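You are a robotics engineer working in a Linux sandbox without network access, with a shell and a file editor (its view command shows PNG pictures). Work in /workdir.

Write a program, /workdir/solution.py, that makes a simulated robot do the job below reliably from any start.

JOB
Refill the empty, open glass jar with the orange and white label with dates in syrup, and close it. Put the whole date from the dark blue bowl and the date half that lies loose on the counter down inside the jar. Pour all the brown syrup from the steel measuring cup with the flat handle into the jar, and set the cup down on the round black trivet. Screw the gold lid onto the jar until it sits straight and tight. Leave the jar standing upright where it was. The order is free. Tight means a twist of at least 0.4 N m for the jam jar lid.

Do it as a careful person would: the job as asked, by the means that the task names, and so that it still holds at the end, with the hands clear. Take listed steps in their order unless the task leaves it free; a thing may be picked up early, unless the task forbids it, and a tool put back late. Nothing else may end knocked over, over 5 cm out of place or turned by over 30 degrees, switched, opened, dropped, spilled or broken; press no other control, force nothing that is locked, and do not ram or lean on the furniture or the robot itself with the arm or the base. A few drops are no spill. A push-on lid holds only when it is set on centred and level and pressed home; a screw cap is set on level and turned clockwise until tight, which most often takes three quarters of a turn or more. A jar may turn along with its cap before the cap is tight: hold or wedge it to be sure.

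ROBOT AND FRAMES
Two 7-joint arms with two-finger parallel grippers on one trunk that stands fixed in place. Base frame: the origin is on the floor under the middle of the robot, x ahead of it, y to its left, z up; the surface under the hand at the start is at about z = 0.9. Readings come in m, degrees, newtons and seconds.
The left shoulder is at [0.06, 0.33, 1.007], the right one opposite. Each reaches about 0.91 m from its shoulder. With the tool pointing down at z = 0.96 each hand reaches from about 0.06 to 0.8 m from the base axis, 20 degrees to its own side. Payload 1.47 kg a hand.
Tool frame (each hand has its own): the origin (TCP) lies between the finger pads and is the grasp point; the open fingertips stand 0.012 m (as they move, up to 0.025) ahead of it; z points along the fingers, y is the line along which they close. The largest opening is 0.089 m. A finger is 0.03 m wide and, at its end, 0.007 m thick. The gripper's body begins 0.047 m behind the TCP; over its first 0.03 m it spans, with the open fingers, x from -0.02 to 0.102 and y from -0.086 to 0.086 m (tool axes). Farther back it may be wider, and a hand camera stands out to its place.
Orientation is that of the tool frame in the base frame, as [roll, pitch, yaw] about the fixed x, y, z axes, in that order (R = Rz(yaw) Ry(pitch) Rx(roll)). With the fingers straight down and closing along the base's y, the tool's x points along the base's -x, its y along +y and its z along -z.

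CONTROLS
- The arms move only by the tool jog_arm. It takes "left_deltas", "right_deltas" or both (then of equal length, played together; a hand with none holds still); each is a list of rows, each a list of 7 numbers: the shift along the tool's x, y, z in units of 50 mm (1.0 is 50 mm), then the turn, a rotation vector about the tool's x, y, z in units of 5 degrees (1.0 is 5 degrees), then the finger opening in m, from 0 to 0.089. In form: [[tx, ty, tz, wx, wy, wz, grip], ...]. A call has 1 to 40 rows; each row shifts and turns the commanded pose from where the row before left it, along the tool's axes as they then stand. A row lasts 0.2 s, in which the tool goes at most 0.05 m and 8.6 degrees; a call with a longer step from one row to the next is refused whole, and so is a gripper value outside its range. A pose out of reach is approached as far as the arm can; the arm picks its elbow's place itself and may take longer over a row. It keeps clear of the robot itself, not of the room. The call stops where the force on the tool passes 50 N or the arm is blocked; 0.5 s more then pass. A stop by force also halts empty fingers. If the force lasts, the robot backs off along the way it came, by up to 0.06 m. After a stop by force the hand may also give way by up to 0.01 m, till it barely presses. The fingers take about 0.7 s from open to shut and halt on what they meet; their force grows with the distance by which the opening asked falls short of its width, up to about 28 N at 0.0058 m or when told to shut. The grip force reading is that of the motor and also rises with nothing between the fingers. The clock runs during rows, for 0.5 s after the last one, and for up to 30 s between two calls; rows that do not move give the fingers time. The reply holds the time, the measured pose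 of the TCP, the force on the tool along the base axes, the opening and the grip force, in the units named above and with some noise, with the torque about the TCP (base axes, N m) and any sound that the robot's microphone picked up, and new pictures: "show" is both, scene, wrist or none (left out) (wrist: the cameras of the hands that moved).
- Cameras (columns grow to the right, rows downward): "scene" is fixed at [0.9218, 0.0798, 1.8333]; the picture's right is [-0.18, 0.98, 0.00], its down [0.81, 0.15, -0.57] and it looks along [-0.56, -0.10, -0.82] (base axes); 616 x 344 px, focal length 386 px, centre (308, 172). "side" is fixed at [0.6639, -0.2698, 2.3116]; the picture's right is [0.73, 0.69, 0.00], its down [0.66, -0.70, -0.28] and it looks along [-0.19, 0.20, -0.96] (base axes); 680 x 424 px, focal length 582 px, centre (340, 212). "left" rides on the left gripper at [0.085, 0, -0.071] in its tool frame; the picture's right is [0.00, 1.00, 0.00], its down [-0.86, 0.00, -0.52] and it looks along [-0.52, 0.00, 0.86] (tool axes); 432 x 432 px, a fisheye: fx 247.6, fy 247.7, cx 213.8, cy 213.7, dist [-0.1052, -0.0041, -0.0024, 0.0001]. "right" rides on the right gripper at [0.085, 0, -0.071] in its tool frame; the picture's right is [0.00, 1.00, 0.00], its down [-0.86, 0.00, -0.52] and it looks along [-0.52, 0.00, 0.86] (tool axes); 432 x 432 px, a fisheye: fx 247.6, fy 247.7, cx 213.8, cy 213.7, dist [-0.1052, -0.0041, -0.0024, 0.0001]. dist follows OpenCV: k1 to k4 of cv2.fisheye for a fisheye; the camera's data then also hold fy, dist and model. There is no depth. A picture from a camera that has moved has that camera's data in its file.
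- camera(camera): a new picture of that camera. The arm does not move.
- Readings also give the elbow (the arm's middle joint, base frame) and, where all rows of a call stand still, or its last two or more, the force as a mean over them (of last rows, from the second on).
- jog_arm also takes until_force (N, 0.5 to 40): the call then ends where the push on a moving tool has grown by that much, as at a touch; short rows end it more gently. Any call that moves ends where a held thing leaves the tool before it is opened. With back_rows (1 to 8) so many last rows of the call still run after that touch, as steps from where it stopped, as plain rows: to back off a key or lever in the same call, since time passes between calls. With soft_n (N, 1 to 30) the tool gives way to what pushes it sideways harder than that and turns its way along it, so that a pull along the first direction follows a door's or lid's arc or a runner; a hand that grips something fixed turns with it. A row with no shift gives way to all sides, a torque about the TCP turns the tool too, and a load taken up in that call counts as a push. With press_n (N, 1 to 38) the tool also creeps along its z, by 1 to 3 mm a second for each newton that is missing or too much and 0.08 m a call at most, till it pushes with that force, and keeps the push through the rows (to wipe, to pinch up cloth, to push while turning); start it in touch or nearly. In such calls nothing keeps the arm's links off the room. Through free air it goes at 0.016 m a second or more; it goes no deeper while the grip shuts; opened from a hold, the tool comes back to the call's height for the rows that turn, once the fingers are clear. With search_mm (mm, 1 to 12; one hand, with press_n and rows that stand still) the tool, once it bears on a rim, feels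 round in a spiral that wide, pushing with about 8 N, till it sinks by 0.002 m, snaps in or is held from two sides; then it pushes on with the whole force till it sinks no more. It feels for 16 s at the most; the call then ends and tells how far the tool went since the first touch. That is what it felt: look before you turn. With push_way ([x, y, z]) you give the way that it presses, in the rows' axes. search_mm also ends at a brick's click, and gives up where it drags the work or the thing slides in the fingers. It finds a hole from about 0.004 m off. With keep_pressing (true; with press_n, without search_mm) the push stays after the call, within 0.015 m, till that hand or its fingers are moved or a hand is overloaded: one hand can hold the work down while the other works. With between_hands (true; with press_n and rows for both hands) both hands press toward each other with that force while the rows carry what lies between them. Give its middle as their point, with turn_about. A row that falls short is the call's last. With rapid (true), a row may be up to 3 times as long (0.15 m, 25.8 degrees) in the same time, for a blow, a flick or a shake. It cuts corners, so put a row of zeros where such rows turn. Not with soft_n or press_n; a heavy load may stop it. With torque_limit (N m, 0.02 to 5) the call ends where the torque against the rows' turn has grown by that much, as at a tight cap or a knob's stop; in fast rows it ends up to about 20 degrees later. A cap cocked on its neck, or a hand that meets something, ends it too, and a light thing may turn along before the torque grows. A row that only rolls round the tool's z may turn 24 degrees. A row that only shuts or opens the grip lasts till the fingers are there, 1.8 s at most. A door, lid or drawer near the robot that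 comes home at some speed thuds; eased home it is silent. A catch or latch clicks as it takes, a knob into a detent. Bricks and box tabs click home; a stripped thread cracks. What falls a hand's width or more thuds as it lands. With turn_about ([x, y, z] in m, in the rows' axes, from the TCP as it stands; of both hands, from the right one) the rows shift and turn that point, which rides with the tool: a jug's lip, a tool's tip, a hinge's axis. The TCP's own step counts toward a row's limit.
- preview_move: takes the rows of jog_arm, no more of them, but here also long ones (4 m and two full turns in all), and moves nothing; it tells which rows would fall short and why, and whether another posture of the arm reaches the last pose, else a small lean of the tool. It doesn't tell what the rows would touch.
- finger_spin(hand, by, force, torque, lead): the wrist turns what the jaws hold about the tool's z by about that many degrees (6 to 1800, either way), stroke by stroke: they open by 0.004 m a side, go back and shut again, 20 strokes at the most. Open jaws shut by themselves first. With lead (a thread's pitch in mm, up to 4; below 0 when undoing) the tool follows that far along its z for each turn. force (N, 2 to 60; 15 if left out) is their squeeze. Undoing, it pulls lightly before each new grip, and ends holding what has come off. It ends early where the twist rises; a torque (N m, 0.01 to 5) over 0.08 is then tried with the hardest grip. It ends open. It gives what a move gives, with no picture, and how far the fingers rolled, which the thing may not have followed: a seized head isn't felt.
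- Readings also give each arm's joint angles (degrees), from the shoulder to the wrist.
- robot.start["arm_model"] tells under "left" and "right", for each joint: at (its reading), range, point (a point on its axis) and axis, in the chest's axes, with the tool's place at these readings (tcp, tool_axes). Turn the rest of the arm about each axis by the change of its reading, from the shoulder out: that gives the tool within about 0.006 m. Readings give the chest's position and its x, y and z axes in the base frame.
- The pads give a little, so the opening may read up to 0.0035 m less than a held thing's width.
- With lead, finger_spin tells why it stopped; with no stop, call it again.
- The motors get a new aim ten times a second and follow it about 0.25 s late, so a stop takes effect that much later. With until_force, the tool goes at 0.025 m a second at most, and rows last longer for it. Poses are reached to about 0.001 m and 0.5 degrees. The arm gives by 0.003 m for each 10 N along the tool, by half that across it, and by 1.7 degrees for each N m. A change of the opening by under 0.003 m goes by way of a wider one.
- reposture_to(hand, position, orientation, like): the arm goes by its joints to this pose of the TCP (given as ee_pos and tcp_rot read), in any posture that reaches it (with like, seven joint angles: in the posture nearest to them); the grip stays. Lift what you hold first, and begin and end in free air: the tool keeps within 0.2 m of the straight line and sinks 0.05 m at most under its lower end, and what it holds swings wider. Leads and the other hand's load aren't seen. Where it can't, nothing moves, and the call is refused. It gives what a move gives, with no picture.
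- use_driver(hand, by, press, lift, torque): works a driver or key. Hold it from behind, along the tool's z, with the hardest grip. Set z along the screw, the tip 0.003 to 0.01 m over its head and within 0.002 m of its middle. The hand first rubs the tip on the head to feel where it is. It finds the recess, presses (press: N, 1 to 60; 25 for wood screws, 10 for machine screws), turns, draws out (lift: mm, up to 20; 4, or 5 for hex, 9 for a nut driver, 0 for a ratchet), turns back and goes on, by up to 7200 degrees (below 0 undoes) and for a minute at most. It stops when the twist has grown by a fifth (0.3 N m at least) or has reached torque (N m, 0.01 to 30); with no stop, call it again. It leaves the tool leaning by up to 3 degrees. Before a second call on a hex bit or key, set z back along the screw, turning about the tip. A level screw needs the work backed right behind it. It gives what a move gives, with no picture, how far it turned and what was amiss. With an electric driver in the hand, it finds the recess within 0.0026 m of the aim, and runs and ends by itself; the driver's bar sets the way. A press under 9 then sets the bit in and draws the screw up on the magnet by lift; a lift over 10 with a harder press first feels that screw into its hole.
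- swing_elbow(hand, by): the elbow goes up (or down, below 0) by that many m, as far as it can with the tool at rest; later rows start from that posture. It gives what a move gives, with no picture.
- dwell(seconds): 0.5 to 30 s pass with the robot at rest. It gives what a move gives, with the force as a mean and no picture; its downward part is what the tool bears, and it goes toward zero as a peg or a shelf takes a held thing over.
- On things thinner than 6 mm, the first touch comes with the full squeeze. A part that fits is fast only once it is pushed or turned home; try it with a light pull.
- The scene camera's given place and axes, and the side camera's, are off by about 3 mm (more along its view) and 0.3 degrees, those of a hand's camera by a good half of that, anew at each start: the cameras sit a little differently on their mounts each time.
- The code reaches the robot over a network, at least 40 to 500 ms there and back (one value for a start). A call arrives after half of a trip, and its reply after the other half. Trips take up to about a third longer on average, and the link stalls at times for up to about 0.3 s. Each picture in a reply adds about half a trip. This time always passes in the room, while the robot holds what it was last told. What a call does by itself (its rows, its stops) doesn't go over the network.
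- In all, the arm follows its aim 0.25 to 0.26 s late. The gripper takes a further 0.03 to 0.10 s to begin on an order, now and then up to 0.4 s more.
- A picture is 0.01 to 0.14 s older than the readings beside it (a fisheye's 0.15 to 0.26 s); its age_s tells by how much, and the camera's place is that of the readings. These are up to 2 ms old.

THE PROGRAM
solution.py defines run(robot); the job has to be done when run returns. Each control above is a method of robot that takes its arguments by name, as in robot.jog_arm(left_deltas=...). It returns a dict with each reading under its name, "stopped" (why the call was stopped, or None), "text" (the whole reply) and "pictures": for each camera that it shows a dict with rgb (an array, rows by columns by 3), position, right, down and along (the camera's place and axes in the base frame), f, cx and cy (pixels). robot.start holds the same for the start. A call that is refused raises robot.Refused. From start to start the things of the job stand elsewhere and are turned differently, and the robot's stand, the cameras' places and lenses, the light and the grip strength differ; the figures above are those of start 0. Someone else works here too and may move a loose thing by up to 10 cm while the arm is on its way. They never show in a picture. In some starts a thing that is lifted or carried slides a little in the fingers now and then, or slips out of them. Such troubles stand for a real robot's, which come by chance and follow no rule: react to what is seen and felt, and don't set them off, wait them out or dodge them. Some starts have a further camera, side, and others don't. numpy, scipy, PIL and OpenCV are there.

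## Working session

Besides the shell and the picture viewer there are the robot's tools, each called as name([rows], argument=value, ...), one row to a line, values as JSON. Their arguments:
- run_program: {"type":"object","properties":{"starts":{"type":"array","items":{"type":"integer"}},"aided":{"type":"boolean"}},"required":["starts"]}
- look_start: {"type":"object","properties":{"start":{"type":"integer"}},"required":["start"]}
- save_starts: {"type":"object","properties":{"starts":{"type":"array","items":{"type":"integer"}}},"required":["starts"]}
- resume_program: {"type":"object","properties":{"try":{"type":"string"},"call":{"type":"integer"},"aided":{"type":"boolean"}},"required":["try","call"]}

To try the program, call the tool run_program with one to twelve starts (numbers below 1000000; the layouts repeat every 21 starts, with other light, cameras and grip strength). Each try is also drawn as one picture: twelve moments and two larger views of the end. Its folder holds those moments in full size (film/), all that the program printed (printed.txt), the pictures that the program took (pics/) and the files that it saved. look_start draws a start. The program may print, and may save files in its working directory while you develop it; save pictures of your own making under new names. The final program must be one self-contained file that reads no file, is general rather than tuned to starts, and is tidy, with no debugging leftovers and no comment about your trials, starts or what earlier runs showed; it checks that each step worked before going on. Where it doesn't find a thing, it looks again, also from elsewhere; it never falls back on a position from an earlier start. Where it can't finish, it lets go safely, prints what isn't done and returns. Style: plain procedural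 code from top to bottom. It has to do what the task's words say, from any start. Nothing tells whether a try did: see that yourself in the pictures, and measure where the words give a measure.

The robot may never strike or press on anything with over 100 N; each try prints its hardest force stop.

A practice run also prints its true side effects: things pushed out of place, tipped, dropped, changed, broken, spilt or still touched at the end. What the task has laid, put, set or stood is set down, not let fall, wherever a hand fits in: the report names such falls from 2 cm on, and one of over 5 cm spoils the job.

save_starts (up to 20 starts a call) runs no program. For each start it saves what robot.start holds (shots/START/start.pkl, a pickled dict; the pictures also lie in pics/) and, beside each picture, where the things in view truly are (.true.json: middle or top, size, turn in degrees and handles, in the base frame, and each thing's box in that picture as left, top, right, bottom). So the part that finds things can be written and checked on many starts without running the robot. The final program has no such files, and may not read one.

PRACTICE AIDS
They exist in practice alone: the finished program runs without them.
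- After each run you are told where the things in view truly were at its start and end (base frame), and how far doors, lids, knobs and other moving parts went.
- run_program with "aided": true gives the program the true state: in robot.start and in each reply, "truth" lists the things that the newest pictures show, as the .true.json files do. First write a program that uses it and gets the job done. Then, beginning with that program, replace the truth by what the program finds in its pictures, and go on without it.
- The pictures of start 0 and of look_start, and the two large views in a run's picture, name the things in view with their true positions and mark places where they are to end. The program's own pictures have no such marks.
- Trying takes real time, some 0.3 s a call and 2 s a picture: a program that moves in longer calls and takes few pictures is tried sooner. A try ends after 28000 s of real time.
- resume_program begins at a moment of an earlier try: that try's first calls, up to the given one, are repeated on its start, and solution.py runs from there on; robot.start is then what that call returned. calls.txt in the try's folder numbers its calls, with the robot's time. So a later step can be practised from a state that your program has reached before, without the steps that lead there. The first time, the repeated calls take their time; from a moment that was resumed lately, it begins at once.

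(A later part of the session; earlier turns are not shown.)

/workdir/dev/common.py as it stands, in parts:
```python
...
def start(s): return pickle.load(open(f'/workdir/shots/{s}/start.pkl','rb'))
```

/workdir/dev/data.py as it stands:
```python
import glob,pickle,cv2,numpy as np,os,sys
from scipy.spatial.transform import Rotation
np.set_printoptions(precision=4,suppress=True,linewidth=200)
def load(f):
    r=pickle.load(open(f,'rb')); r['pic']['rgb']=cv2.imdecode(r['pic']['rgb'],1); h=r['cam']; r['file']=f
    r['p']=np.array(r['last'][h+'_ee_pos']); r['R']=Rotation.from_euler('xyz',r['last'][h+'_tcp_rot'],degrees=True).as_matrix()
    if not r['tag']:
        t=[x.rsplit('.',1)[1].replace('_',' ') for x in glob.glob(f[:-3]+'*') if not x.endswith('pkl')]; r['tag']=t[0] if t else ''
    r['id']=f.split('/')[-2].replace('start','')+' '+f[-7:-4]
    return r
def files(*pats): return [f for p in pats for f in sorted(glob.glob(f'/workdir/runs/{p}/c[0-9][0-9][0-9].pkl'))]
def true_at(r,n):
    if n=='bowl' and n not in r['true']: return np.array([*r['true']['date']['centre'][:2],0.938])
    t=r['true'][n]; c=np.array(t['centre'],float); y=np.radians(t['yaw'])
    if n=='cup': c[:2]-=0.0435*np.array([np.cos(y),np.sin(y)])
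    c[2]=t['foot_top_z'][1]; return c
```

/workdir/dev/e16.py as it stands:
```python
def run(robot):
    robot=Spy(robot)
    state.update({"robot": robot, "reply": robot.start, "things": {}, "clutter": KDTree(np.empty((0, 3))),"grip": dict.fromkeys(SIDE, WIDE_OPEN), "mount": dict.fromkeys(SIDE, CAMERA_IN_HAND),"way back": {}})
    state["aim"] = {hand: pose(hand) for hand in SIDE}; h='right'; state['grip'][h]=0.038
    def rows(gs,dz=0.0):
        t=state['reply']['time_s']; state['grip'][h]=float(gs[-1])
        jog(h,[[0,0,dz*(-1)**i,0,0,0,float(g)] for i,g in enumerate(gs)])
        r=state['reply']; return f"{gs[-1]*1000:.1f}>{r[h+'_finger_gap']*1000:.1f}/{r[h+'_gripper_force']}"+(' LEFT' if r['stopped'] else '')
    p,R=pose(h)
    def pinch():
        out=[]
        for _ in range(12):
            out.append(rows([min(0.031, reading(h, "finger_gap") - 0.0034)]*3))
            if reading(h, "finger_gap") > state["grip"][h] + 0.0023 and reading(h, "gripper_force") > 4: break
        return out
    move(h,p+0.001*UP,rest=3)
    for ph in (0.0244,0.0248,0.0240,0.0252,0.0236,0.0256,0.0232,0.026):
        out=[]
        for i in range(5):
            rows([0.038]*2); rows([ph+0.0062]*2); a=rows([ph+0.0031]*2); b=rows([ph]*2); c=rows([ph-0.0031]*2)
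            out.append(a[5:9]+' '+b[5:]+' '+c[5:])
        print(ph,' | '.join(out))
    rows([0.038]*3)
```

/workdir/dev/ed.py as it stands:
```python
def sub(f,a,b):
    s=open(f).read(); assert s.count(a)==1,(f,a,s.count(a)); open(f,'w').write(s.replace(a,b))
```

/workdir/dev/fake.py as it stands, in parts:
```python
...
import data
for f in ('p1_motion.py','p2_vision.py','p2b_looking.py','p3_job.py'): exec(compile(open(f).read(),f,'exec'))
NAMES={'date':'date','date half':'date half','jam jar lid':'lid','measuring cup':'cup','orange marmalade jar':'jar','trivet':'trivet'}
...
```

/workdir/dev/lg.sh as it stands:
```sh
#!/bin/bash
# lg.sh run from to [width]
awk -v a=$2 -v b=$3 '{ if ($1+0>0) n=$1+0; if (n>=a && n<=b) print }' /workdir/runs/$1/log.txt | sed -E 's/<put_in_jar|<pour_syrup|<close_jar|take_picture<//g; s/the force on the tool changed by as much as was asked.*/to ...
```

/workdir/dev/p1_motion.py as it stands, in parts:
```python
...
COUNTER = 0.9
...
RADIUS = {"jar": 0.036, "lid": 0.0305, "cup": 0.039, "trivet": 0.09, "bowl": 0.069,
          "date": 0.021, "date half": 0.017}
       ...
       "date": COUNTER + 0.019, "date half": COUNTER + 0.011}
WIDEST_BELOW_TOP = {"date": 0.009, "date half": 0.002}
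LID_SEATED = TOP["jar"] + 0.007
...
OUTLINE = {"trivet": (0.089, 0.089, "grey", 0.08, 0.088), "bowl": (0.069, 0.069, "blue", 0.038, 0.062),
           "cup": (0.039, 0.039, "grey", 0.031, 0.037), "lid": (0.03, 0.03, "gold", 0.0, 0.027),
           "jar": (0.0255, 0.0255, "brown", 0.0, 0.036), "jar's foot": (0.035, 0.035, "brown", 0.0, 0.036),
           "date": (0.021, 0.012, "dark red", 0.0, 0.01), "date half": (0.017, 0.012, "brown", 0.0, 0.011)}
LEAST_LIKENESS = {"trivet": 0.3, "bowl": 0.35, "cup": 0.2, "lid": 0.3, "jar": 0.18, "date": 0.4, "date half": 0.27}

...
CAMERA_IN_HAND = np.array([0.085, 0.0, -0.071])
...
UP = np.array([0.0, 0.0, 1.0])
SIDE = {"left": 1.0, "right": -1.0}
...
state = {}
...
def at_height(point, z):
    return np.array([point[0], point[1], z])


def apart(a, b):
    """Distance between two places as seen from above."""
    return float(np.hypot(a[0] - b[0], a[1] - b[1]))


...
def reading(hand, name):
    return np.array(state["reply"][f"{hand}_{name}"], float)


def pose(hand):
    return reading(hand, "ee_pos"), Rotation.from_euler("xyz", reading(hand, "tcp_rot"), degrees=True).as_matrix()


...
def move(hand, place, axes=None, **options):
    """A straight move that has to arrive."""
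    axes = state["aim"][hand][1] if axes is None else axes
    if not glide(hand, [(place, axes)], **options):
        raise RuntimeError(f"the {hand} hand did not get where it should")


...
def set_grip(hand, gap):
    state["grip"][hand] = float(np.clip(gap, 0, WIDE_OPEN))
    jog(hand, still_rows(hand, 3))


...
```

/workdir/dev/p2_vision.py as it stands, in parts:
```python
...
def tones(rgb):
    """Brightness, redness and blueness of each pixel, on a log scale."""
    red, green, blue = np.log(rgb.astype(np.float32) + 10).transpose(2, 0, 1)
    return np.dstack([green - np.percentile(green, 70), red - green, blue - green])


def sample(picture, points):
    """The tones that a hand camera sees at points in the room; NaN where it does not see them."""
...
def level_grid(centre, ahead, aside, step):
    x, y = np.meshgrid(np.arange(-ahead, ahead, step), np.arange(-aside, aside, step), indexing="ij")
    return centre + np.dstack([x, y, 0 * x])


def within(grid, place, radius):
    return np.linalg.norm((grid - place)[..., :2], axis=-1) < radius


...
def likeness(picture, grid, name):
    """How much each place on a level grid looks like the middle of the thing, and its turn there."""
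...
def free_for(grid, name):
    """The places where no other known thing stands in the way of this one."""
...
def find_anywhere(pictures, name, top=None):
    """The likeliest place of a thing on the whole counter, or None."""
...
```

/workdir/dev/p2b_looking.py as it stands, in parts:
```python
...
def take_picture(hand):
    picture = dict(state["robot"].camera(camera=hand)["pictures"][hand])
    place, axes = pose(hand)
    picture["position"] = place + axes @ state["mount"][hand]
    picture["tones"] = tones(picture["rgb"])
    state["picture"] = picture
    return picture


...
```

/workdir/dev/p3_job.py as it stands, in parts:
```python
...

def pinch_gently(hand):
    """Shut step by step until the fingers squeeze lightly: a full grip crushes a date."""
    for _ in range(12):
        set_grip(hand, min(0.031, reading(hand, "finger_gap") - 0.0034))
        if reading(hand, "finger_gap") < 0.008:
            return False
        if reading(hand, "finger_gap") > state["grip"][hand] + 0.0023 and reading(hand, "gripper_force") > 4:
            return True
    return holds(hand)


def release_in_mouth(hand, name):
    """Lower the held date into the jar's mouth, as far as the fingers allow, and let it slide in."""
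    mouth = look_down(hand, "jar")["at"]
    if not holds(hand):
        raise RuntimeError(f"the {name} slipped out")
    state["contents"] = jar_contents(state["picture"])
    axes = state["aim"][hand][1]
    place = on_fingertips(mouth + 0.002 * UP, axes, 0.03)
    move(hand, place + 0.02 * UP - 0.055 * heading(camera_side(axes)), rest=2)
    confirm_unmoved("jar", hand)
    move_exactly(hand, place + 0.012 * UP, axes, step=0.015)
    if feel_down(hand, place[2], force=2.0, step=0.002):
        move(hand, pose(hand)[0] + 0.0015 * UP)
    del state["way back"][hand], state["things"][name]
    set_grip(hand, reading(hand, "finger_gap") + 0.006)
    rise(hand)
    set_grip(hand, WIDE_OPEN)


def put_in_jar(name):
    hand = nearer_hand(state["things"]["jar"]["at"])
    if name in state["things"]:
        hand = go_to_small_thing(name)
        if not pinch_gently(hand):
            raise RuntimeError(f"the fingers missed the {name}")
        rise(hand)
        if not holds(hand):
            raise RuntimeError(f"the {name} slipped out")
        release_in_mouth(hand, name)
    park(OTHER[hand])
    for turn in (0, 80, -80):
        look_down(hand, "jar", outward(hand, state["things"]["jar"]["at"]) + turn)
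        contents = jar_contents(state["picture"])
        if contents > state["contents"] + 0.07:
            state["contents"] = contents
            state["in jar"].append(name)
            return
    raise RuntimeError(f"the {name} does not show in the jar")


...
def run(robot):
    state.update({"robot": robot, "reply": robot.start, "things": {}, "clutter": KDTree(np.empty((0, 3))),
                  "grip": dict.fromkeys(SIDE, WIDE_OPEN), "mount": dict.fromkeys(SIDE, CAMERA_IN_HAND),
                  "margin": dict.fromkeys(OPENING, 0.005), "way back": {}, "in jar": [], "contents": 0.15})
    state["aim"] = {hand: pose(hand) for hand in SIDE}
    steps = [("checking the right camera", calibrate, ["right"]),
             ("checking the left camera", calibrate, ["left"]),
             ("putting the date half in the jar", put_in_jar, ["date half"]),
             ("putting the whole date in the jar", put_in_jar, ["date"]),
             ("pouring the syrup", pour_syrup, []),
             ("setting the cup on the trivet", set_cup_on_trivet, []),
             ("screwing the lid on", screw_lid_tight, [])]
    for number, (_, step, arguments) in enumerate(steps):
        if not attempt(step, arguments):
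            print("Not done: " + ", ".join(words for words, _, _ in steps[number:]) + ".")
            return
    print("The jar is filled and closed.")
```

```bash
cd /workdir; for r in runs/029_start{4264,4456,4904,5032,5224,5416}; do echo $r; grep -E "pinch_gently|feel_down<reach_around" $r/log.txt | sed -E 's/^([0-9]+) ([a-z_]+).* p\[[^ ]+ [^ ]+ ([0-9.]+)\].* F(\[[^]]*\]).* g(0\.[0-9]+) ([0-9.]+) q\[[^]]*\] *(.{0,7}).*/\1 \3 \4 \5:\6 \7;/' | head -14 | tr '\n' ' ' ; echo; done
```

```text
runs/029_start4264
40 0.9285 [0 0 -1] 0.038:0.0 ; 41 0.9244 [-0 0 0] 0.038:0.3 stopped; 42 0.9249 [1 1 2] 0.0314:0.0 ; 43 0.9249 [-0 0 3] 0.0284:0.6 ; 44 0.9250 [-0 -1 2] 0.0245:0.7 ; 45 0.9252 [0 0 3] 0.0237:5.5 ; 68 0.9363 [-1 0 -1] 0.0375:0.0 ; 69 0.9330 [-0 0 1] 0.038:0.0 stopped; 70 0.9331 [0 0 -0] 0.0306:0.1 ; 71 0.9331 [-0 -0 1] 0.0269:0.0 ; 72 0.9333 [0 0 -0] 0.0238:0.0 stopped; 73 0.9334 [0 -0 0] 0.0221:3.9 ; 74 0.9334 [-0 0 -0] 0.0216:6.7 ; 99 0.9548 [1 1 0] 0.089:0.1 ; 
runs/029_start4456
42 0.9267 [1 -0 1] 0.0384:0.0 ; 43 0.9243 [-0 0 -0] 0.0384:0.0 stopped; 44 0.9249 [0 1 2] 0.0304:0.1 ; 45 0.9251 [-1 -0 2] 0.0265:0.6 ; 46 0.9252 [-1 1 3] 0.0241:2.5 ; 47 0.9252 [-1 -0 3] 0.0237:5.3 ; 71 0.9369 [0 -1 0] 0.0376:0.1 ; 72 0.9316 [-0 0 -0] 0.0376:0.8 stopped; 73 0.9319 [1 -0 1] 0.0307:0.0 ; 74 0.9320 [-0 0 0] 0.027:0.3 ; 75 0.9323 [0 0 0] 0.0249:1.4 ; 76 0.9321 [-1 -0 2] 0.024:5.2 ; 102 0.9569 [1 0 -0] 0.0892:0.0 ; 103 0.9512 [-0 1 1] 0.0892:0.1 ; 
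runs/029_start4904
41 0.9279 [-1 -0 -0] 0.0376:0.2 ; 42 0.9244 [-0 1 1] 0.0376:0.1 stopped; 43 0.9249 [-0 0 1] 0.0308:0.1 ; 44 0.9252 [1 -0 4] 0.027:0.3 ; 45 0.9253 [0 1 2] 0.0241:2.6 ; 46 0.9253 [1 1 3] 0.023:5.7 ; 47 0.9253 [0 1 2] 0.023:7.5 ; 71 0.9366 [0 0 1] 0.0377:0.1 ; 72 0.9330 [-0 0 0] 0.0379:0.1 stopped; 73 0.9332 [-1 -1 0] 0.0306:0.4 ; 74 0.9332 [-0 -1 -0] 0.027:0.1 ; 75 0.9334 [0 -0 -0] 0.0242:0.1 stopped; 76 0.9335 [-0 0 0] 0.0227:4.2 ; 77 0.9335 [-1 0 0] 0.0227:5.8 ; 
runs/029_start5032
41 0.9282 [0 -1 1] 0.0379:0.1 ; 42 0.9243 [-0 -0 1] 0.0379:0.1 stopped; 43 0.9250 [0 0 2] 0.0307:0.1 ; 44 0.9251 [0 -1 2] 0.0271:0.8 ; 45 0.9253 [-0 -0 2] 0.0241:1.7 ; 46 0.9253 [-0 0 3] 0.0231:5.2 ; 71 0.9351 [0 1 0] 0.0377:0.0 ; 72 0.9303 [1 0 0] 0.0377:0.1 stopped; 73 0.9308 [0 0 1] 0.0307:0.2 ; 74 0.9312 [-1 1 3] 0.0279:0.4 ; 75 0.9314 [-1 0 3] 0.0239:4.0 ; 76 0.9316 [0 0 3] 0.0237:6.6 ; 102 0.9532 [-0 -1 0] 0.0887:0.0 ; 103 0.9501 [0 0 -2] 0.0887:0.0 ; 
runs/029_start5224
41 0.9283 [-0 -0 -0] 0.0377:0.0 ; 42 0.9246 [0 0 1] 0.0377:0.0 stopped; 43 0.9251 [-0 -0 1] 0.0309:0.1 ; 44 0.9251 [0 0 3] 0.0272:0.0 ; 45 0.9251 [-0 -0 1] 0.0238:0.0 stopped; 46 0.9251 [0 -0 0] 0.0226:8.5 ; 47 0.9251 [0 0 -0] 0.0226:9.9 ; 71 0.9352 [1 0 -0] 0.038:0.1 ; 72 0.9303 [-0 0 1] 0.0384:0.6 stopped; 73 0.9308 [-0 -0 1] 0.0311:0.1 ; 74 0.9311 [-1 -0 3] 0.0277:1.0 ; 75 0.9311 [-1 -0 2] 0.0245:0.9 ; 76 0.9312 [-0 0 2] 0.0239:6.1 ; 101 0.9560 [0 -0 0] 0.0888:0.1 ; 
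runs/029_start5416
41 0.9274 [-0 -0 -0] 0.0375:0.0 ; 42 0.9244 [1 -0 1] 0.0375:0.1 stopped; 43 0.9249 [0 0 1] 0.031:0.1 ; 44 0.9250 [-0 0 4] 0.0269:0.9 ; 45 0.9251 [-1 0 2] 0.0237:1.9 ; 46 0.9251 [0 0 3] 0.0229:6.6 ; 70 0.9391 [-1 -0 -0] 0.0377:0.0 ; 71 0.9355 [-1 0 1] 0.0377:0.5 stopped; 72 0.9355 [0 -0 -1] 0.0309:0.1 ; 73 0.9355 [1 -0 -0] 0.028:0.1 ; 74 0.9355 [0 -0 -1] 0.0246:0.2 ; 75 0.9357 [0 0 1] 0.0235:5.1 ; 76 0.9357 [0 1 0] 0.0235:7.4 ; 103 0.9521 [1 0 -0] 0.0884:0.0 ; 
```

```bash
cd /workdir/dev; python3 - <<'E'
from ed import sub
s=open('p3_job.py').read()
a=s.index("def pinch_gently"); b=s.index("def release_in_mouth")
s=s[:a]+'''def pinch_gently(hand, name):
    """Shut to a light squeeze in steps, one of which ends at the skin: a blow or a full grip crushes a date."""
    move(hand, pose(hand)[0] + 0.0006 * UP)
    for gap in WIDTH[name] + 0.0031 * np.arange(2, -6, -1):
        set_grip(hand, gap)
        if reading(hand, "finger_gap") > gap + 0.001 and reading(hand, "gripper_force") > 4:
            return True
    return False


'''+s[b:]
s=s.replace("if not pinch_gently(hand):","if not pinch_gently(hand, name):")
open('p3_job.py','w').write(s)
if 'WIDTH =' not in open('p1_motion.py').read():
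    sub('p1_motion.py','WIDEST_BELOW_TOP = {','WIDTH = {"date": 0.025, "date half": 0.0243}\nWIDEST_BELOW_TOP = {')
s=open('e16.py').read()
s=s.replace("(0.0244,0.0248,0.0240,0.0252,0.0236,0.0256,0.0232,0.026)","(0.025,0.025,0.0247,0.0253,0.0244,0.0256,0.0241)").replace("p+0.001*UP","p+0.0006*UP").replace("h='right'","h=min(SIDE,key=lambda k:pose(k)[0][2])")
open('e16.py','w').write(s)
E
grep -n "WIDTH" p*.py; cat p1_motion.py p2_vision.py p2b_looking.py p3_job.py aid.py e16.py > ../solution.py
```

```text
p1_motion.py:20:WIDTH = {"date": 0.025, "date half": 0.0243}
p3_job.py:131:    for gap in WIDTH[name] + 0.0031 * np.arange(2, -6, -1):
```

resume_program(try="029_start4264", call=69)

```text
start 4264: the program ran to its end; ended at 314 s after 177 calls; force stops 0; side effects: none; picture: runs/034_start4264/film.png
truly, at the start (base frame, m): date middle [0.743, -0.108, 0.916], turned -90.0 degrees; orange marmalade jar middle [0.328, -0.02, 0.951], turned -32.0 degrees; date half middle [0.489, -0.144, 0.906], turned 143.0 degrees; measuring cup middle [0.418, -0.363, 0.926], turned -158.0 degrees; trivet middle [0.43, 0.148, 0.909], turned 3.0 degrees; jam jar lid middle [0.39, -0.15, 0.907], turned -90.0 degrees
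truly, at the end (base frame, m): date middle [0.743, -0.107, 0.916], turned -92.0 degrees; orange marmalade jar middle [0.328, -0.02, 0.951], turned -32.0 degrees; date half middle [0.319, -0.005, 0.909], turned 24.0 degrees; measuring cup middle [0.418, -0.363, 0.926], turned -158.0 degrees; trivet middle [0.43, 0.148, 0.909], turned 3.0 degrees; date bowl middle [0.743, -0.108, 0.919], turned -90.0 degrees; apple piece middle [0.852, -0.295, 1.05], turned -147.0 degrees; apple piece middle [0.877, -0.281, 1.048], turned -123.0 degrees; apple piece middle [0.815, -0.326, 1.047], turned -58.0 degrees; apple piece middle [0.822, -0.344, 1.025], turned -109.0 degrees; apple piece middle [0.881, -0.314, 1.049], turned 69.0 degrees; apple piece middle [0.848, -0.359, 1.017], turned 141.0 degrees; apple piece middle [0.851, -0.344, 1.055], turned -113.0 degrees; pressure cooker middle [0.885, -0.349, 1.008], turned -57.0 degrees; stop key middle [0.759, -0.386, 1.004], slid to -0.0 (shut 0.0, open 0.002); steam key middle [0.759, -0.386, 1.032], slid to -0.0 (shut 0.0, open 0.002)
truly, parts that move: pressure key slides from 0 (shut) to 2 (open) mm: -0 at the start, -0 to -0 on the way, -0 at the end; steam key slides from 0 (shut) to 2 (open) mm: -0 at the start, -0 to -0 on the way, -0 at the end; stop key slides from 0 (shut) to 2 (open) mm: -0 at the start, -0 to -0 on the way, -0 at the end; simmer key slides from 0 (shut) to 2 (open) mm: -0 at the start, -0 to -0 on the way, -0 at the end; minutes dial turns from 0 (shut) to 270 (open) degrees: 0 at the start, 0 to 0 on the way, 0 at the end; warm key slides from 0 (shut) to 2 (open) mm: -0 at the start, -0 to -0 on the way, -0 at the end
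0.025 28.0 25.5/0.4 23.9/4.1 | 28.3 25.3/0.1 23.9/4.8 | 28.5 25.4/0.1 24.7/3.7 | 28.4 24.9/0.2 23.8/4.1 | 28.6 25.3/0.1 24.0/4.6
0.025 27.8 25.4/0.0 24.6/2.8 | 27.9 25.1/0.8 24.3/4.5 | 28.2 25.2/0.2 24.1/4.1 | 28.5 25.1/0.0 24.2/5.3 | 28.0 25.3/0.1 24.1/3.7
0.0247 26.8 25.2/0.2 23.6/5.1 | 27.8 25.7/0.2 23.9/5.4 | 28.3 25.2/0.4 24.1/4.9 | 27.7 25.4/0.5 23.7/5.0 | 28.1 25.5/0.1 24.1/5.5
0.0253 28.1 25.1/0.1 23.9/3.5 | 28.6 24.9/0.0 24.5/3.6 | 28.3 25.5/0.0 24.3/3.2 | 28.3 25.3/0.0 24.5/2.9 | 28.8 25.5/0.1 23.8/4.3
0.0244 27.3 24.9/0.7 24.0/4.4 | 27.1 25.3/1.0 24.2/5.7 | 28.0 25.0/1.1 24.0/5.1 | 27.3 24.9/1.0 23.9/4.9 | 27.1 24.8/0.6 24.0/4.4
0.0256 28.3 25.7/0.1 24.3/2.9 | 28.3 25.7/0.0 24.2/3.3 | 28.5 25.5/0.1 24.2/2.9 | 28.7 25.8/0.1 24.5/2.2 | 28.8 25.5/0.0 24.6/2.6
0.0241 27.6 25.1/1.6 24.0/5.4 | 27.2 24.9/1.3 23.9/6.5 | 27.1 24.8/1.4 23.5/6.7 | 27.4 24.8/0.6 24.0/5.4 | 26.6 24.7/1.0 23.6/6.4
```

```bash
cd /workdir/dev; sed -i 's/"date half": 0.0243}/"date half": 0.0244}/' p1_motion.py; cat > t_wb.py <<'E'
from data import *
exec(open('p1_motion.py').read()); exec(open('p2_vision.py').read())
def raw(rgb):
    red, green, blue = np.log(rgb.astype(np.float32) + 10).transpose(2, 0, 1)
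    return np.dstack([green, red - green, blue - green])
rows=[]
G=level_grid(np.array([0.5,0,0.9]),0.2,0.4,0.01)
for run in sorted({f.split('/')[-2] for f in files('01[4-9]*','02*')}):
    got={}
    for f in files(run)[:6]:
        r=load(f)
        if 'survey' not in r['who']: continue
        p=r['pic']; p['tones']=raw(p['rgb']); s=sample(p,G).reshape(-1,3); s=s[np.isfinite(s[:,0])]
        got.setdefault(r['cam'],[]).append([*np.median(s,0),*np.median(p['tones'][385:415,130:300].reshape(-1,3),0)])
    for c,v in got.items():
        v=np.array(v); rows.append([*v.mean(0),*np.ptp(v,axis=0)[1:3]]); 
        if '029' in run: print(run,c[0],np.round(rows[-1],2))
a=np.array(rows); print(len(a)); print(np.percentile(a,[0,5,50,95,100],axis=0).round(2)); print(np.percentile(a[:,1:3]-a[:,4:6],[0,5,50,95,100],axis=0).round(2))
E
python3 t_wb.py; ls ../shots | wc -l
```

```text
029_start4264 l [ 4.63  0.34 -0.33  4.99  0.07 -0.03  0.02  0.04]
029_start4264 r [ 4.63  0.28 -0.31  4.97  0.01  0.    0.01  0.02]
029_start4456 l [ 4.53  0.32 -0.36  4.81  0.04 -0.04  0.02  0.03]
029_start4456 r [ 4.64  0.34 -0.37  4.98  0.05 -0.05  0.01  0.03]
029_start4584 l [ 4.58  0.29 -0.3   4.92  0.03 -0.01  0.01  0.02]
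029_start4584 r [ 4.61  0.15 -0.21  4.83 -0.13  0.11  0.03  0.05]
029_start4776 l [ 4.72  0.35 -0.34  4.98  0.08 -0.03  0.02  0.02]
029_start4776 r [ 4.69  0.31 -0.32  5.04  0.02  0.01  0.01  0.03]
029_start4840 l [ 4.63  0.3  -0.35  4.86  0.03 -0.01  0.02  0.05]
029_start4840 r [ 4.6   0.3  -0.34  4.8   0.01 -0.01  0.    0.01]
029_start4904 l [ 4.62  0.31 -0.31  4.97  0.03  0.01  0.    0.01]
029_start4904 r [ 4.56  0.31 -0.29  4.95  0.03  0.02  0.01  0.01]
029_start5032 l [ 4.72  0.3  -0.32  5.05  0.02 -0.    0.01  0.02]
029_start5032 r [ 4.75  0.24 -0.28  5.08 -0.04  0.03  0.01  0.01]
029_start5096 l [ 4.55  0.32 -0.33  4.88  0.05 -0.03  0.01  0.02]
029_start5096 r [ 4.49  0.27 -0.31  4.97 -0.01  0.01  0.    0.01]
029_start5160 l [ 4.73  0.38 -0.42  5.05  0.1  -0.08  0.02  0.03]
029_start5160 r [ 4.7   0.34 -0.38  5.05  0.06 -0.06  0.    0.01]
029_start5224 l [ 4.68  0.31 -0.36  4.87  0.04 -0.06  0.03  0.07]
029_start5224 r [ 4.63  0.32 -0.37  4.92  0.03 -0.05  0.01  0.04]
029_start5288 l [ 4.59  0.34 -0.38  4.86  0.06 -0.06  0.01  0.04]
029_start5288 r [ 4.67  0.32 -0.37  4.97  0.05 -0.07  0.01  0.01]
029_start5416 l [ 4.65  0.3  -0.35  5.05  0.02 -0.03  0.01  0.03]
029_start5416 r [ 4.59  0.32 -0.35  4.97  0.04 -0.04  0.02  0.03]
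104
[[ 4.39  0.15 -0.42  4.66 -0.13 -0.09  0.    0.  ]
 [ 4.43  0.25 -0.38  4.77 -0.03 -0.07  0.    0.01]
 [ 4.59  0.31 -0.34  4.9   0.03 -0.02  0.01  0.02]
 [ 4.79  0.36 -0.28  5.09  0.08  0.03  0.02  0.05]
 [ 4.91  0.39 -0.21  5.24  0.11  0.11  0.03  0.07]]
[[ 0.26 -0.34]
 [ 0.26 -0.33]
 [ 0.28 -0.32]
 [ 0.29 -0.29]
 [ 0.29 -0.28]]
19
```

```bash
cd /workdir/dev; cat > t_wb2.py <<'E'
from data import *
exec(open('p1_motion.py').read()); exec(open('p2_vision.py').read())
def raw(rgb):
    red, green, blue = np.log(rgb.astype(np.float32) + 10).transpose(2, 0, 1)
    return np.dstack([green, red - green, blue - green])
G=level_grid(np.array([0.5,0,0.9]),0.2,0.4,0.01)
for run in sys.argv[1:]:
    for f in files(run):
        r=load(f)
        if r['cam']!='right': continue
        p=r['pic']; p['tones']=raw(p['rgb']); s=sample(p,G).reshape(-1,3); s=s[np.isfinite(s[:,0])]
        print(r['id'],r['tag'][:6].ljust(6),np.median(s,0).round(2),np.median(p['tones'][385:415,130:300].reshape(-1,3),0).round(2))
E
python3 t_wb2.py 029_start4584 029_start5160
```

```text
029_4584 014        [ 4.62  0.16 -0.22] [ 4.85 -0.15  0.12]
029_4584 017        [ 4.58  0.13 -0.17] [ 4.9  -0.14  0.12]
029_4584 020        [ 4.62  0.16 -0.23] [ 4.74 -0.11  0.09]
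029_4584 034        [ 4.5   0.15 -0.21] [ 4.73 -0.15  0.12]
029_4584 037        [ 4.55  0.12 -0.15] [ 4.85 -0.14  0.12]
029_4584 040        [ 4.57  0.16 -0.23] [ 4.66 -0.11  0.1 ]
029_4584 043 lid    [ 4.57  0.15 -0.21] [ 4.51 -0.02  0.02]
029_4584 046 lid    [ 4.48  0.16 -0.25] [ 4.9  -0.13  0.1 ]
029_4584 057 date h [ 4.67  0.15 -0.2 ] [ 4.62 -0.03  0.04]
029_4584 061 date h [ 4.5   0.14 -0.18] [ 4.45 -0.06  0.  ]
029_4584 071 jar    [ 4.5   0.15 -0.21] [ 4.73 -0.07  0.07]
029_4584 093        [ 4.55  0.16 -0.22] [ 4.78 -0.15  0.12]
029_4584 096        [ 4.66  0.13 -0.18] [ 4.97 -0.14  0.12]
029_4584 099        [ 4.56  0.16 -0.23] [ 4.68 -0.11  0.1 ]
029_4584 113        [ 4.61  0.15 -0.21] [ 4.84 -0.15  0.12]
029_4584 116        [ 4.57  0.12 -0.15] [ 4.87 -0.14  0.12]
029_4584 119        [ 4.56  0.16 -0.23] [ 4.66 -0.11  0.1 ]
029_4584 122 date h [ 4.76  0.15 -0.2 ] [ 4.73 -0.04  0.04]
029_4584 126 date h [ 4.65  0.14 -0.19] [4.52 0.   0.  ]
029_4584 137 jar    [ 4.51  0.15 -0.21] [ 4.73 -0.07  0.07]
029_4584 159        [ 4.58  0.16 -0.22] [ 4.8  -0.15  0.12]
029_4584 162        [ 4.48  0.14 -0.18] [ 4.8  -0.14  0.12]
029_4584 165        [ 4.58  0.16 -0.23] [ 4.7  -0.11  0.09]
029_4584 168 date h [ 4.73  0.14 -0.19] [ 4.75 -0.07  0.03]
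029_4584 186        [ 4.58  0.16 -0.22] [ 4.8  -0.15  0.12]
029_4584 189        [ 4.53  0.14 -0.18] [ 4.84 -0.14  0.12]
029_4584 192        [ 4.64  0.16 -0.23] [ 4.77 -0.11  0.09]
029_4584 195 date h [ 4.58  0.15 -0.21] [ 4.55 -0.04  0.04]
029_4584 213        [ 4.59  0.16 -0.22] [ 4.82 -0.15  0.12]
029_4584 216        [ 4.67  0.13 -0.17] [ 4.98 -0.14  0.12]
029_4584 219        [ 4.53  0.16 -0.23] [ 4.65 -0.11  0.09]
029_4584 222 date h [ 4.67  0.14 -0.2 ] [ 4.67 -0.08  0.03]
029_4584 226 date h [ 4.64  0.14 -0.19] [4.5 0.  0. ]
029_4584 237 jar    [ 4.49  0.15 -0.21] [ 4.72 -0.08  0.07]
029_5160 014        [ 4.66  0.34 -0.37] [ 5.02  0.05 -0.05]
029_5160 017        [ 4.71  0.35 -0.38] [ 5.17  0.04 -0.04]
029_5160 020        [ 4.74  0.34 -0.39] [ 4.96  0.09 -0.08]
029_5160 023 lid    [ 4.65  0.34 -0.38] [ 4.62  0.19 -0.19]
029_5160 026 lid    [ 4.61  0.38 -0.46] [ 5.11  0.08 -0.07]
029_5160 066 date   [ 4.55  0.33 -0.35] [ 4.85  0.11 -0.1 ]
029_5160 070 date   [ 4.6   0.2  -0.18] [ 4.63  0.14 -0.13]
029_5160 080 jar    [ 4.62  0.37 -0.44] [ 5.22  0.07 -0.07]
029_5160 082 jar    [ 4.57  0.37 -0.43] [ 5.18  0.07 -0.07]
029_5160 090 jar    [ 4.65  0.37 -0.45] [ 4.84  0.13 -0.14]
029_5160 093 jar    [ 4.63  0.37 -0.46] [ 4.83  0.13 -0.14]
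029_5160 096 cup    [ 4.63  0.36 -0.39] [ 5.07  0.1  -0.08]
029_5160 100 cup    [ 4.66  0.37 -0.44] [ 5.2   0.06 -0.06]
029_5160 107 jar    [ 4.57  0.22 -0.23] [ 5.41  0.04 -0.05]
029_5160 113        [ 4.53  0.09 -0.11] [ 5.36  0.04 -0.05]
029_5160 115 trivet [ 4.65  0.07 -0.1 ] [ 5.32  0.05 -0.06]
029_5160 157 lid    [ 4.68  0.37 -0.46] [ 4.84  0.13 -0.14]
029_5160 211 lid    [ 4.61  0.37 -0.46] [ 4.79  0.13 -0.13]
```

```bash
cd /workdir/dev; python3 - <<'E'
from ed import sub
sub('p1_motion.py','LEAST_LIKENESS = {','WOOD_RGB = np.array([1.4, 1.0, 0.68])\nLEAST_LIKENESS = {')
sub('p2_vision.py','''def within(grid''','''def colour_gains(picture):
    """The gains for red, green and blue that undo a camera's colour cast, judged by the counter's wood."""
    counter = level_grid(np.array([0.5, 0.0, COUNTER]), 0.2, 0.4, 0.01)
    wood = np.nanmedian(sample({**picture, "tones": picture["rgb"].astype(float)}, counter), axis=(0, 1))
    return WOOD_RGB * wood[1] / wood


def within(grid''')
sub('p2b_looking.py','''    picture["tones"] = tones(picture["rgb"])
''','''    if hand not in state["gains"]:
        state["gains"][hand] = colour_gains(picture)
    picture["tones"] = tones(picture["rgb"] * state["gains"][hand])
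''')
sub('p3_job.py','''"mount": dict.fromkeys(SIDE, CAMERA_IN_HAND),
''','''"mount": dict.fromkeys(SIDE, CAMERA_IN_HAND), "gains": {},
''')
E
cat > t_re.py <<'E'
# re-score saved pictures: t_re.py wb(0/1) near|survey runs...
from data import *
from multiprocessing import Pool
exec(open('p1_motion.py').read()); exec(open('p2_vision.py').read())
WB=sys.argv[1]=='1'
def one(run):
    out=[]; gains={}; pics=[]
    for f in files(run):
        r=load(f); p=r['pic']; h=r['cam']
        if h not in gains:
            if 'survey' not in r['who']: return out
            gains[h]=colour_gains(p) if WB else 1
        p['tones']=tones(p['rgb']*gains[h])
        if sys.argv[2]=='near':
            n=r['tag']
            if not n or n not in r.get('things',{}) or n not in r['true']: continue
            state['things']=r['things']; c=true_at(r,n)
            if apart(c,r['things'][n]['at'])>0.02 or r['true'][n]['tilt']>10: continue
            c=at_height(c,r['things'][n]['at'][2]-WIDEST_BELOW_TOP.get(n,0)); G=level_grid(c,0.075+RADIUS[n],0.075+RADIUS[n],0.001); s,t=likeness(p,G,n); s=np.nan_to_num(s)*within(G,c,0.06)*free_for(G,n); d=np.linalg.norm(G-c,axis=2)
            out.append(((n,'down' if 'look_down' in r['who'] else r['who'].split('<')[2][:7]),s[d<0.006].max(),s[d>0.012].max(),r['id']))
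        elif 'survey' in r['who']:
            pics.append(p)
            if len(pics)==6:
                state['things']={}
                for n in LEAST_LIKENESS:
                    keep=LEAST_LIKENESS[n]; LEAST_LIKENESS[n]=-1
                    t=find_anywhere(pics,n); c=true_at(r,n); ok=apart(t['at'],c)<0.012
                    OUTLINE['x']=(0.05,0.05); state['things']['x']={'at':c}; fl=find_anywhere(pics,n)['likeness']; del state['things']['x']
                    LEAST_LIKENESS[n]=keep; state['things'][n]=t
                    out.append(((n,''),t['likeness']*ok,fl,r['id']))
                return out
    return out
if __name__=='__main__':
    S={}
    with Pool(2) as P:
        for o in P.map(one,sorted({f.split('/')[-2] for f in files(*sys.argv[3:])}),1):
            for k,*v in o: S.setdefault(k,[]).append(v)
    for k in sorted(S):
        a=np.array([x[:2] for x in S[k]],float); ids=[x[2] for x in S[k]]
        print(f'{k[0]:9s} {k[1]:7s} {len(a):3d} true',np.percentile(a[:,0],[0,10,50]).round(2),ids[a[:,0].argmin()],'false',np.percentile(a[:,1],[50,90,100]).round(2),ids[a[:,1].argmax()],'wrong',(a[:,1]>a[:,0]).sum())
E
export OMP_NUM_THREADS=1; time python3 t_re.py 0 near '027*' '029*'; time python3 t_re.py 1 near '027*' '029*'
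```

```text
cup       down     51 true [0.5  0.57 0.68] 029_4840 122 false [0.33 0.37 0.39] 027_3169 127 wrong 0
cup       reach_a  28 true [0.5  0.57 0.62] 029_5160 100 false [0.22 0.26 0.29] 027_3158 101 wrong 0
date      down     23 true [1.14 1.15 1.2 ] 027_3152 066 false [0.57 0.67 0.7 ] 029_5160 066 wrong 0
date      reach_a  23 true [0.89 0.97 1.01] 027_3157 068 false [0.5  0.61 0.66] 029_5288 069 wrong 0
date half down     28 true [0.19 0.2  0.69] 029_4584 195 false [0.17 0.23 0.26] 027_3157 037 wrong 0
date half reach_a  26 true [0.23 0.4  0.69] 029_4584 226 false [0.31 0.37 0.39] 029_5224 040 wrong 0
jar       down    145 true [0.   0.65 0.7 ] 029_4584 237 false [0.25 0.31 0.37] 029_4840 136 wrong 3
jar       pour_sy  23 true [0.51 0.52 0.61] 029_5288 106 false [0.32 0.41 0.48] 027_3166 106 wrong 0
jar       release  46 true [0.49 0.54 0.58] 027_3169 085 false [0.25 0.41 0.45] 029_5288 052 wrong 0
jar       set_lid  24 true [0.51 0.57 0.63] 027_3169 143 false [0.27 0.34 0.38] 029_4840 138 wrong 0
lid       down    213 true [0.36 0.43 0.76] 027_3158 254 false [0.28 0.33 0.43] 029_5288 023 wrong 0
lid       hold_ja  23 true [0.65 0.65 0.72] 027_3166 165 false [0.45 0.5  0.57] 029_5416 206 wrong 0
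lid       reach_a  24 true [0.56 0.57 0.65] 027_3168 135 false [0.28 0.33 0.39] 027_3156 135 wrong 0
trivet    set_cup  25 true [0.42 0.45 0.54] 027_3158 116 false [0.35 0.43 0.71] 029_4776 114 wrong 1
cup       down     51 true [0.5  0.57 0.68] 029_4840 122 false [0.33 0.37 0.39] 027_3169 127 wrong 0
cup       reach_a  28 true [0.5  0.57 0.62] 029_5160 100 false [0.22 0.27 0.28] 029_5224 100 wrong 0
date      down     23 true [1.13 1.15 1.2 ] 027_3152 066 false [0.57 0.67 0.7 ] 029_5160 066 wrong 0
date      reach_a  23 true [0.89 0.97 1.01] 027_3157 068 false [0.5  0.61 0.66] 029_5288 069 wrong 0
date half down     28 true [0.56 0.59 0.69] 029_4584 195 false [0.19 0.24 0.27] 027_3157 037 wrong 0
date half reach_a  26 true [0.5  0.53 0.69] 029_5288 040 false [0.31 0.37 0.39] 027_3167 040 wrong 0
jar       down    145 true [0.58 0.66 0.7 ] 027_3169 083 false [0.25 0.31 0.37] 029_4840 136 wrong 0
jar       pour_sy  23 true [0.5  0.52 0.61] 029_5288 106 false [0.32 0.41 0.48] 027_3166 106 wrong 0
jar       release  46 true [0.49 0.54 0.58] 027_3169 085 false [0.25 0.41 0.45] 029_5288 052 wrong 0
jar       set_lid  24 true [0.5  0.57 0.62] 027_3169 143 false [0.27 0.34 0.38] 029_4840 138 wrong 0
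lid       down    213 true [0.36 0.43 0.76] 027_3158 254 false [0.28 0.33 0.43] 029_5288 023 wrong 0
lid       hold_ja  23 true [0.65 0.65 0.72] 027_3157 162 false [0.45 0.5  0.57] 029_5416 206 wrong 0
lid       reach_a  24 true [0.56 0.58 0.65] 027_3168 135 false [0.28 0.33 0.39] 027_3156 135 wrong 0
trivet    set_cup  25 true [0.42 0.45 0.54] 027_3158 116 false [0.35 0.43 0.7 ] 029_4776 114 wrong 1
real	0m25.285s
user	0m36.882s
sys	0m1.668s

real	0m20.867s
user	0m37.887s
sys	0m1.376s
```

```bash
cd /workdir/dev; export OMP_NUM_THREADS=1; time python3 t_re.py 1 survey '027*' '029*'; cd ..; dev/lg.sh 029_start4776 133 150 210 | sed -E 's/q\[[^]]*\]//'; grep -n -B3 -A6 "held thing left" runs/029_start5416/log.txt | sed -E 's/q\[[^]]*\]//' | cut -c1-220
```

```text
bowl               24 true [0.62 0.64 0.69] 029_5096 020 false [0.01 0.21 0.29] 029_5224 020 wrong 0
cup                24 true [0.38 0.42 0.5 ] 029_4456 020 false [0.05 0.09 0.09] 027_3155 020 wrong 0
date               24 true [0.97 0.98 1.03] 029_5416 020 false [0.15 0.18 0.19] 027_3161 020 wrong 0
date half          24 true [0.41 0.43 0.5 ] 027_3156 020 false [0.16 0.18 0.21] 029_5032 020 wrong 0
jar                24 true [0.26 0.27 0.33] 027_3161 020 false [0.14 0.17 0.18] 029_4904 020 wrong 0
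lid                24 true [0.58 0.61 0.67] 027_3161 020 false [0.11 0.15 0.23] 029_5224 020 wrong 0
trivet             24 true [0.61 0.64 0.68] 027_3155 020 false [0.1  0.11 0.12] 029_4264 020 wrong 0
133 set_grip<set_lid_on<screw_lid_tight r t254.8 p[0.3882 -0.1011 0.9230] r[-179.9 0.1 140.0] F[0 -0 0] T[0.02 0.01 0.00] g0.0604 27.7   
134 rise<set_lid_on r t257.1 p[0.3894 -0.1009 1.0756] r[-179.9 0.1 140.0] F[-0 -0 0] T[0.00 0.04 0.02] g0.0604 27.5   
135 swing<travel<camera_over r t259.2 p[0.4708 -0.2508 1.0750] r[-179.9 -0.1 140.7] F[0 0 0] T[0.00 0.00 0.02] g0.0604 28.1   
136 camera_over<look_down<set_lid_on r t261.0 p[0.4706 -0.2517 1.0748] r[-179.9 -0.1 140.7] F[0 -0 -0] T[0.01 -0.04 0.00] g0.0604 28.3   
137 camera right look_down<set_lid_on<screw_lid_tight 
      # lid [0.471, -0.252, 1.059] -89.0 0
   > near jar [ 0.4047 -0.1982  1.003 ] 0 0.7 [-0.3 -0.2  0. ]
138 move<set_lid_on r t262.6 p[0.4512 -0.2363 1.0470] r[-179.9 -0.1 140.7] F[-0 1 -1] T[-0.03 0.03 -0.02] g0.0604 27.9   
139 camera right confirm_unmoved<set_lid_on<screw_lid_tight 
      # lid [0.452, -0.237, 1.031] -89.0 0
   > near jar [ 0.4047 -0.198   1.003 ] 0 0.62 [-0.3 -0.   0. ]
140 move<move_exactly r t264.9 p[0.4038 -0.1983 1.0358] r[-179.9 -0.1 140.7] F[-1 -0 -0] T[0.00 -0.01 -0.01] g0.0604 27.4   
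141 move<move_exactly r t266.0 p[0.4056 -0.1985 1.0362] r[-179.9 -0.1 140.7] F[-1 0 -0] T[0.01 0.01 -0.02] g0.0604 27.1   
142 feel_down<set_lid_on r t269.4 p[0.4052 -0.1982 1.0118] r[-179.8 0.0 140.7] F[-0 -0 -1] T[-0.04 -0.03 -0.01] g0.0604 27.3   
143 set_grip<let_go<free_hands l t270.6 p[0.3302 0.5002 1.2371] r[-180.0 10.2 90.1] F[1 -0 -0] T[0.02 -0.02 -0.01] g0.0887 0.1   
144 set_grip<let_go<free_hands l t271.8 p[0.3302 0.5002 1.2371] r[-179.9 10.2 90.1] F[-0 1 -0] T[0.01 0.01 -0.05] g0.0887 0.0   
145 rise<travel r t273.4 p[0.4055 -0.1982 1.0759] r[-179.9 -0.1 140.7] F[-0 0 -0] T[0.03 0.03 0.01] g0.0604 27.1   
146 swing<travel<put_back r t274.8 p[0.3884 -0.1009 1.0748] r[179.9 -0.1 140.3] F[-0 0 1] T[0.02 0.03 -0.01] g0.0604 26.9   
147 put_back<let_go r t283.4 p[0.3880 -0.1007 0.9549] r[-180.0 -0.1 140.2] F[-0 0 0] T[-0.02 -0.01 -0.01] g0.0604 27.0   
148 put_back<let_go r t286.4 p[0.3875 -0.1018 0.9219] r[-180.0 -0.1 140.2] F[0 -0 0] T[0.04 0.02 -0.02] g0.0604 27.3   
149 set_grip<let_go<free_hands r t287.8 p[0.3875 -0.1018 0.9220] r[179.9 -0.1 140.2] F[0 -1 -1] T[0.00 0.03 -0.01] g0.0763 0.1   
150 rise<let_go r t290.0 p[0.3885 -0.1015 1.0722] r[179.8 -0.1 140.2] F[0 1 0] T[-0.05 0.03 0.04] g0.0763 0.1   
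146-104 feel_down<reach_around r t173.0 p[0.4343 -0.3518 0.9490] r[-179.9 -19.9 -76.1] F[1 0 0] T[-0.02 0.03 0.00] g0.0884 0.1   
147-105 set_grip<take_cup<pour_syrup r t174.4 p[0.4345 -0.3520 0.9491] r[-179.9 -19.9 -76.1] F[0 0 -0] T[0.00 -0.02 -0.01] g0.0805 0.1   
148-106 set_grip<take_cup<pour_syrup r t175.9 p[0.4346 -0.3519 0.9494] r[-179.8 -19.9 -76.2] F[1 -0 -0] T[0.01 0.02 -0.02] g0.0776 27.9   
149:107 carry<take_cup r t178.3 p[0.4346 -0.3528 1.0405] r[-179.7 -20.0 -75.9] F[-0 -0 0] T[0.02 -0.04 0.01] g0.0002 21.3  stopped in row 9 (right hand): the held thing left the tool; the commanded pose is now the measur
150-108 set_grip<let_go<free_hands l t179.6 p[0.3302 0.5001 1.2373] r[180.0 10.0 90.1] F[-1 -1 0] T[0.00 0.04 -0.02] g0.0889 0.1   
151-109 set_grip<let_go<free_hands l t180.8 p[0.3302 0.5001 1.2373] r[180.0 10.0 90.1] F[0 0 0] T[-0.03 -0.03 -0.01] g0.0889 0.1   
152-110 set_grip<let_go<free_hands r t182.3 p[0.4340 -0.3530 1.0392] r[-179.9 -19.9 -75.9] F[0 -0 0] T[0.00 -0.01 -0.01] g0.016 0.1   
153-111 rise<let_go r t183.7 p[0.4345 -0.3528 1.0769] r[-179.9 -19.9 -75.9] F[-0 -0 1] T[0.03 0.01 0.02] g0.016 0.1   
154-112 set_grip<let_go<free_hands r t185.8 p[0.4345 -0.3528 1.0768] r[-179.9 -19.9 -75.9] F[-0 -0 0] T[0.02 -0.02 0.03] g0.0887 0.1   
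155-113 swing<travel<park r t187.5 p[0.3300 -0.5001 1.2371] r[-179.9 9.9 -90.1] F[1 -0 1] T[-0.03 -0.01 -0.02] g0.0887 0.1   
real	5m0.092s
user	9m35.272s
sys	0m12.531s
```

save_starts(starts=[21000,21001,21002,21003,21004,21005,21006,21007,21008,21009,21010,21011,21013,21014,21015,21016,21017,21018,21019,21021])

```text
shots/21000: start.pkl, pics/000_scene.true.json, pics/000_right.true.json, pics/000_left.true.json, pics/000_side.true.json
shots/21001: start.pkl, pics/000_scene.true.json, pics/000_right.true.json, pics/000_left.true.json, pics/000_side.true.json
shots/21002: start.pkl, pics/000_scene.true.json, pics/000_right.true.json, pics/000_left.true.json, pics/000_side.true.json
shots/21003: start.pkl, pics/000_scene.true.json, pics/000_right.true.json, pics/000_left.true.json, pics/000_side.true.json
shots/21004: start.pkl, pics/000_scene.true.json, pics/000_right.true.json, pics/000_left.true.json, pics/000_side.true.json
shots/21005: start.pkl, pics/000_scene.true.json, pics/000_right.true.json, pics/000_left.true.json, pics/000_side.true.json
shots/21006: start.pkl, pics/000_scene.true.json, pics/000_right.true.json, pics/000_left.true.json, pics/000_side.true.json
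shots/21007: start.pkl, pics/000_scene.true.json, pics/000_right.true.json, pics/000_left.true.json, pics/000_side.true.json
shots/21008: start.pkl, pics/000_scene.true.json, pics/000_right.true.json, pics/000_left.true.json, pics/000_side.true.json
shots/21009: start.pkl, pics/000_scene.true.json, pics/000_right.true.json, pics/000_left.true.json, pics/000_side.true.json
shots/21010: start.pkl, pics/000_scene.true.json, pics/000_right.true.json, pics/000_left.true.json, pics/000_side.true.json
shots/21011: start.pkl, pics/000_scene.true.json, pics/000_right.true.json, pics/000_left.true.json, pics/000_side.true.json
shots/21013: start.pkl, pics/000_scene.true.json, pics/000_right.true.json, pics/000_left.true.json, pics/000_side.true.json
shots/21014: start.pkl, pics/000_scene.true.json, pics/000_right.true.json, pics/000_left.true.json, pics/000_side.true.json
shots/21015: start.pkl, pics/000_scene.true.json, pics/000_right.true.json, pics/000_left.true.json, pics/000_side.true.json
shots/21016: start.pkl, pics/000_scene.true.json, pics/000_right.true.json, pics/000_left.true.json, pics/000_side.true.json
shots/21017: start.pkl, pics/000_scene.true.json, pics/000_right.true.json, pics/000_left.true.json, pics/000_side.true.json
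shots/21018: start.pkl, pics/000_scene.true.json, pics/000_right.true.json, pics/000_left.true.json, pics/000_side.true.json
shots/21019: start.pkl, pics/000_scene.true.json, pics/000_right.true.json, pics/000_left.true.json, pics/000_side.true.json
shots/21021: start.pkl, pics/000_scene.true.json, pics/000_right.true.json, pics/000_left.true.json, pics/000_side.true.json
```

```bash
cd /workdir; ls shots | tr '\n' ' '; du -sh shots runs; df -h . | tail -1
```

```text
0 1 10 11 13 14 15 16 17 18 19 2 21000 21001 21002 21003 21004 21005 21006 21007 21008 21009 21010 21011 21013 21014 21015 21016 21017 21018 21019 21021 3 4 5 6 7 8 9 144M	shots
1.8G	runs
/dev/vda        252G  3.3G   78G   5% /
```

```bash
cd /workdir/dev; cat > t_cams.py <<'E'
from data import *
rows=[]
items=[]
for f in sorted(glob.glob('/workdir/shots/*/start.pkl')):
    s=pickle.load(open(f,'rb'))
    for h in ('left','right'): items.append((f.split('/')[-2]+h[0],s['pictures'][h]['rgb']))
for run in sorted({f.split('/')[-2] for f in files('02[0-9]*')}):
    seen=set()
    for f in files(run)[:6]:
        r=load(f)
        if 'survey' in r['who'] and r['cam'] not in seen: seen.add(r['cam']); items.append((run+r['cam'][0],r['pic']['rgb']))
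for name,rgb in items:
    t=np.log(rgb.astype(np.float32)+10); g=t[...,1]; wood=(t[...,0]-t[...,2]>0.25)&(t[...,0]-t[...,2]<0.95); wood[250:]=0; wood=cv2.erode(wood.astype(np.uint8),np.ones((7,7)))>0
    noise=1.48*np.median(np.abs((g-cv2.GaussianBlur(g,(0,0),1.5))[wood]))
    G=rgb[...,1].astype(np.float32); a=np.hypot(*np.gradient(G)); b=np.hypot(*np.gradient(cv2.GaussianBlur(G,(0,0),2)))
    m=np.zeros_like(wood); m[60:360,70:360]=1
    rows.append((name,np.median(G[wood]),np.median((t[...,0]-g)[wood]),np.median((t[...,2]-g)[wood]),noise*100,np.percentile(a[m],99.5)/np.percentile(b[m],99.5),(rgb.max(2)>250)[m].mean()*100))
a=np.array([r[1:] for r in rows]); print(len(a)); print(np.percentile(a,[0,5,50,95,100],axis=0).round(2))
for i,k in enumerate(('bright','red','blue','noise','sharp','clipped')):
    o=a[:,i].argsort(); print(k,[(rows[j][0],round(float(a[j,i]),2)) for j in [*o[:3],*o[-3:]]])
E
python3 t_cams.py
```

```text
142
[[ 70.     0.17  -0.44   0.95   1.75   0.  ]
 [ 74.     0.29  -0.42   0.99   1.86   0.  ]
 [ 86.     0.34  -0.37   1.14   2.36   0.01]
 [103.     0.38  -0.33   1.3    2.89   0.42]
 [121.     0.39  -0.27   1.4    3.4    0.83]]
bright [('1l', 70.0), ('024_start13l', 71.0), ('023_start13l', 71.0), ('024_start11l', 120.0), ('023_start11l', 120.0), ('21004r', 121.0)]
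red [('029_start4584r', 0.17), ('9l', 0.24), ('027_start3158r', 0.26), ('21016l', 0.38), ('21018r', 0.39), ('027_start3152r', 0.39)]
blue [('5l', -0.44), ('1l', -0.43), ('21018l', -0.42), ('024_start15r', -0.32), ('21021r', -0.31), ('029_start4584r', -0.27)]
noise [('027_start3168l', 0.95), ('21015r', 0.96), ('21010l', 0.96), ('21001r', 1.35), ('14r', 1.36), ('1l', 1.4)]
sharp [('5l', 1.75), ('21014l', 1.77), ('21010l', 1.81), ('21001r', 3.17), ('21005r', 3.29), ('21004r', 3.4)]
clipped [('16r', 0.0), ('13l', 0.0), ('21001l', 0.0), ('21016r', 0.63), ('21004l', 0.66), ('21004r', 0.83)]
```

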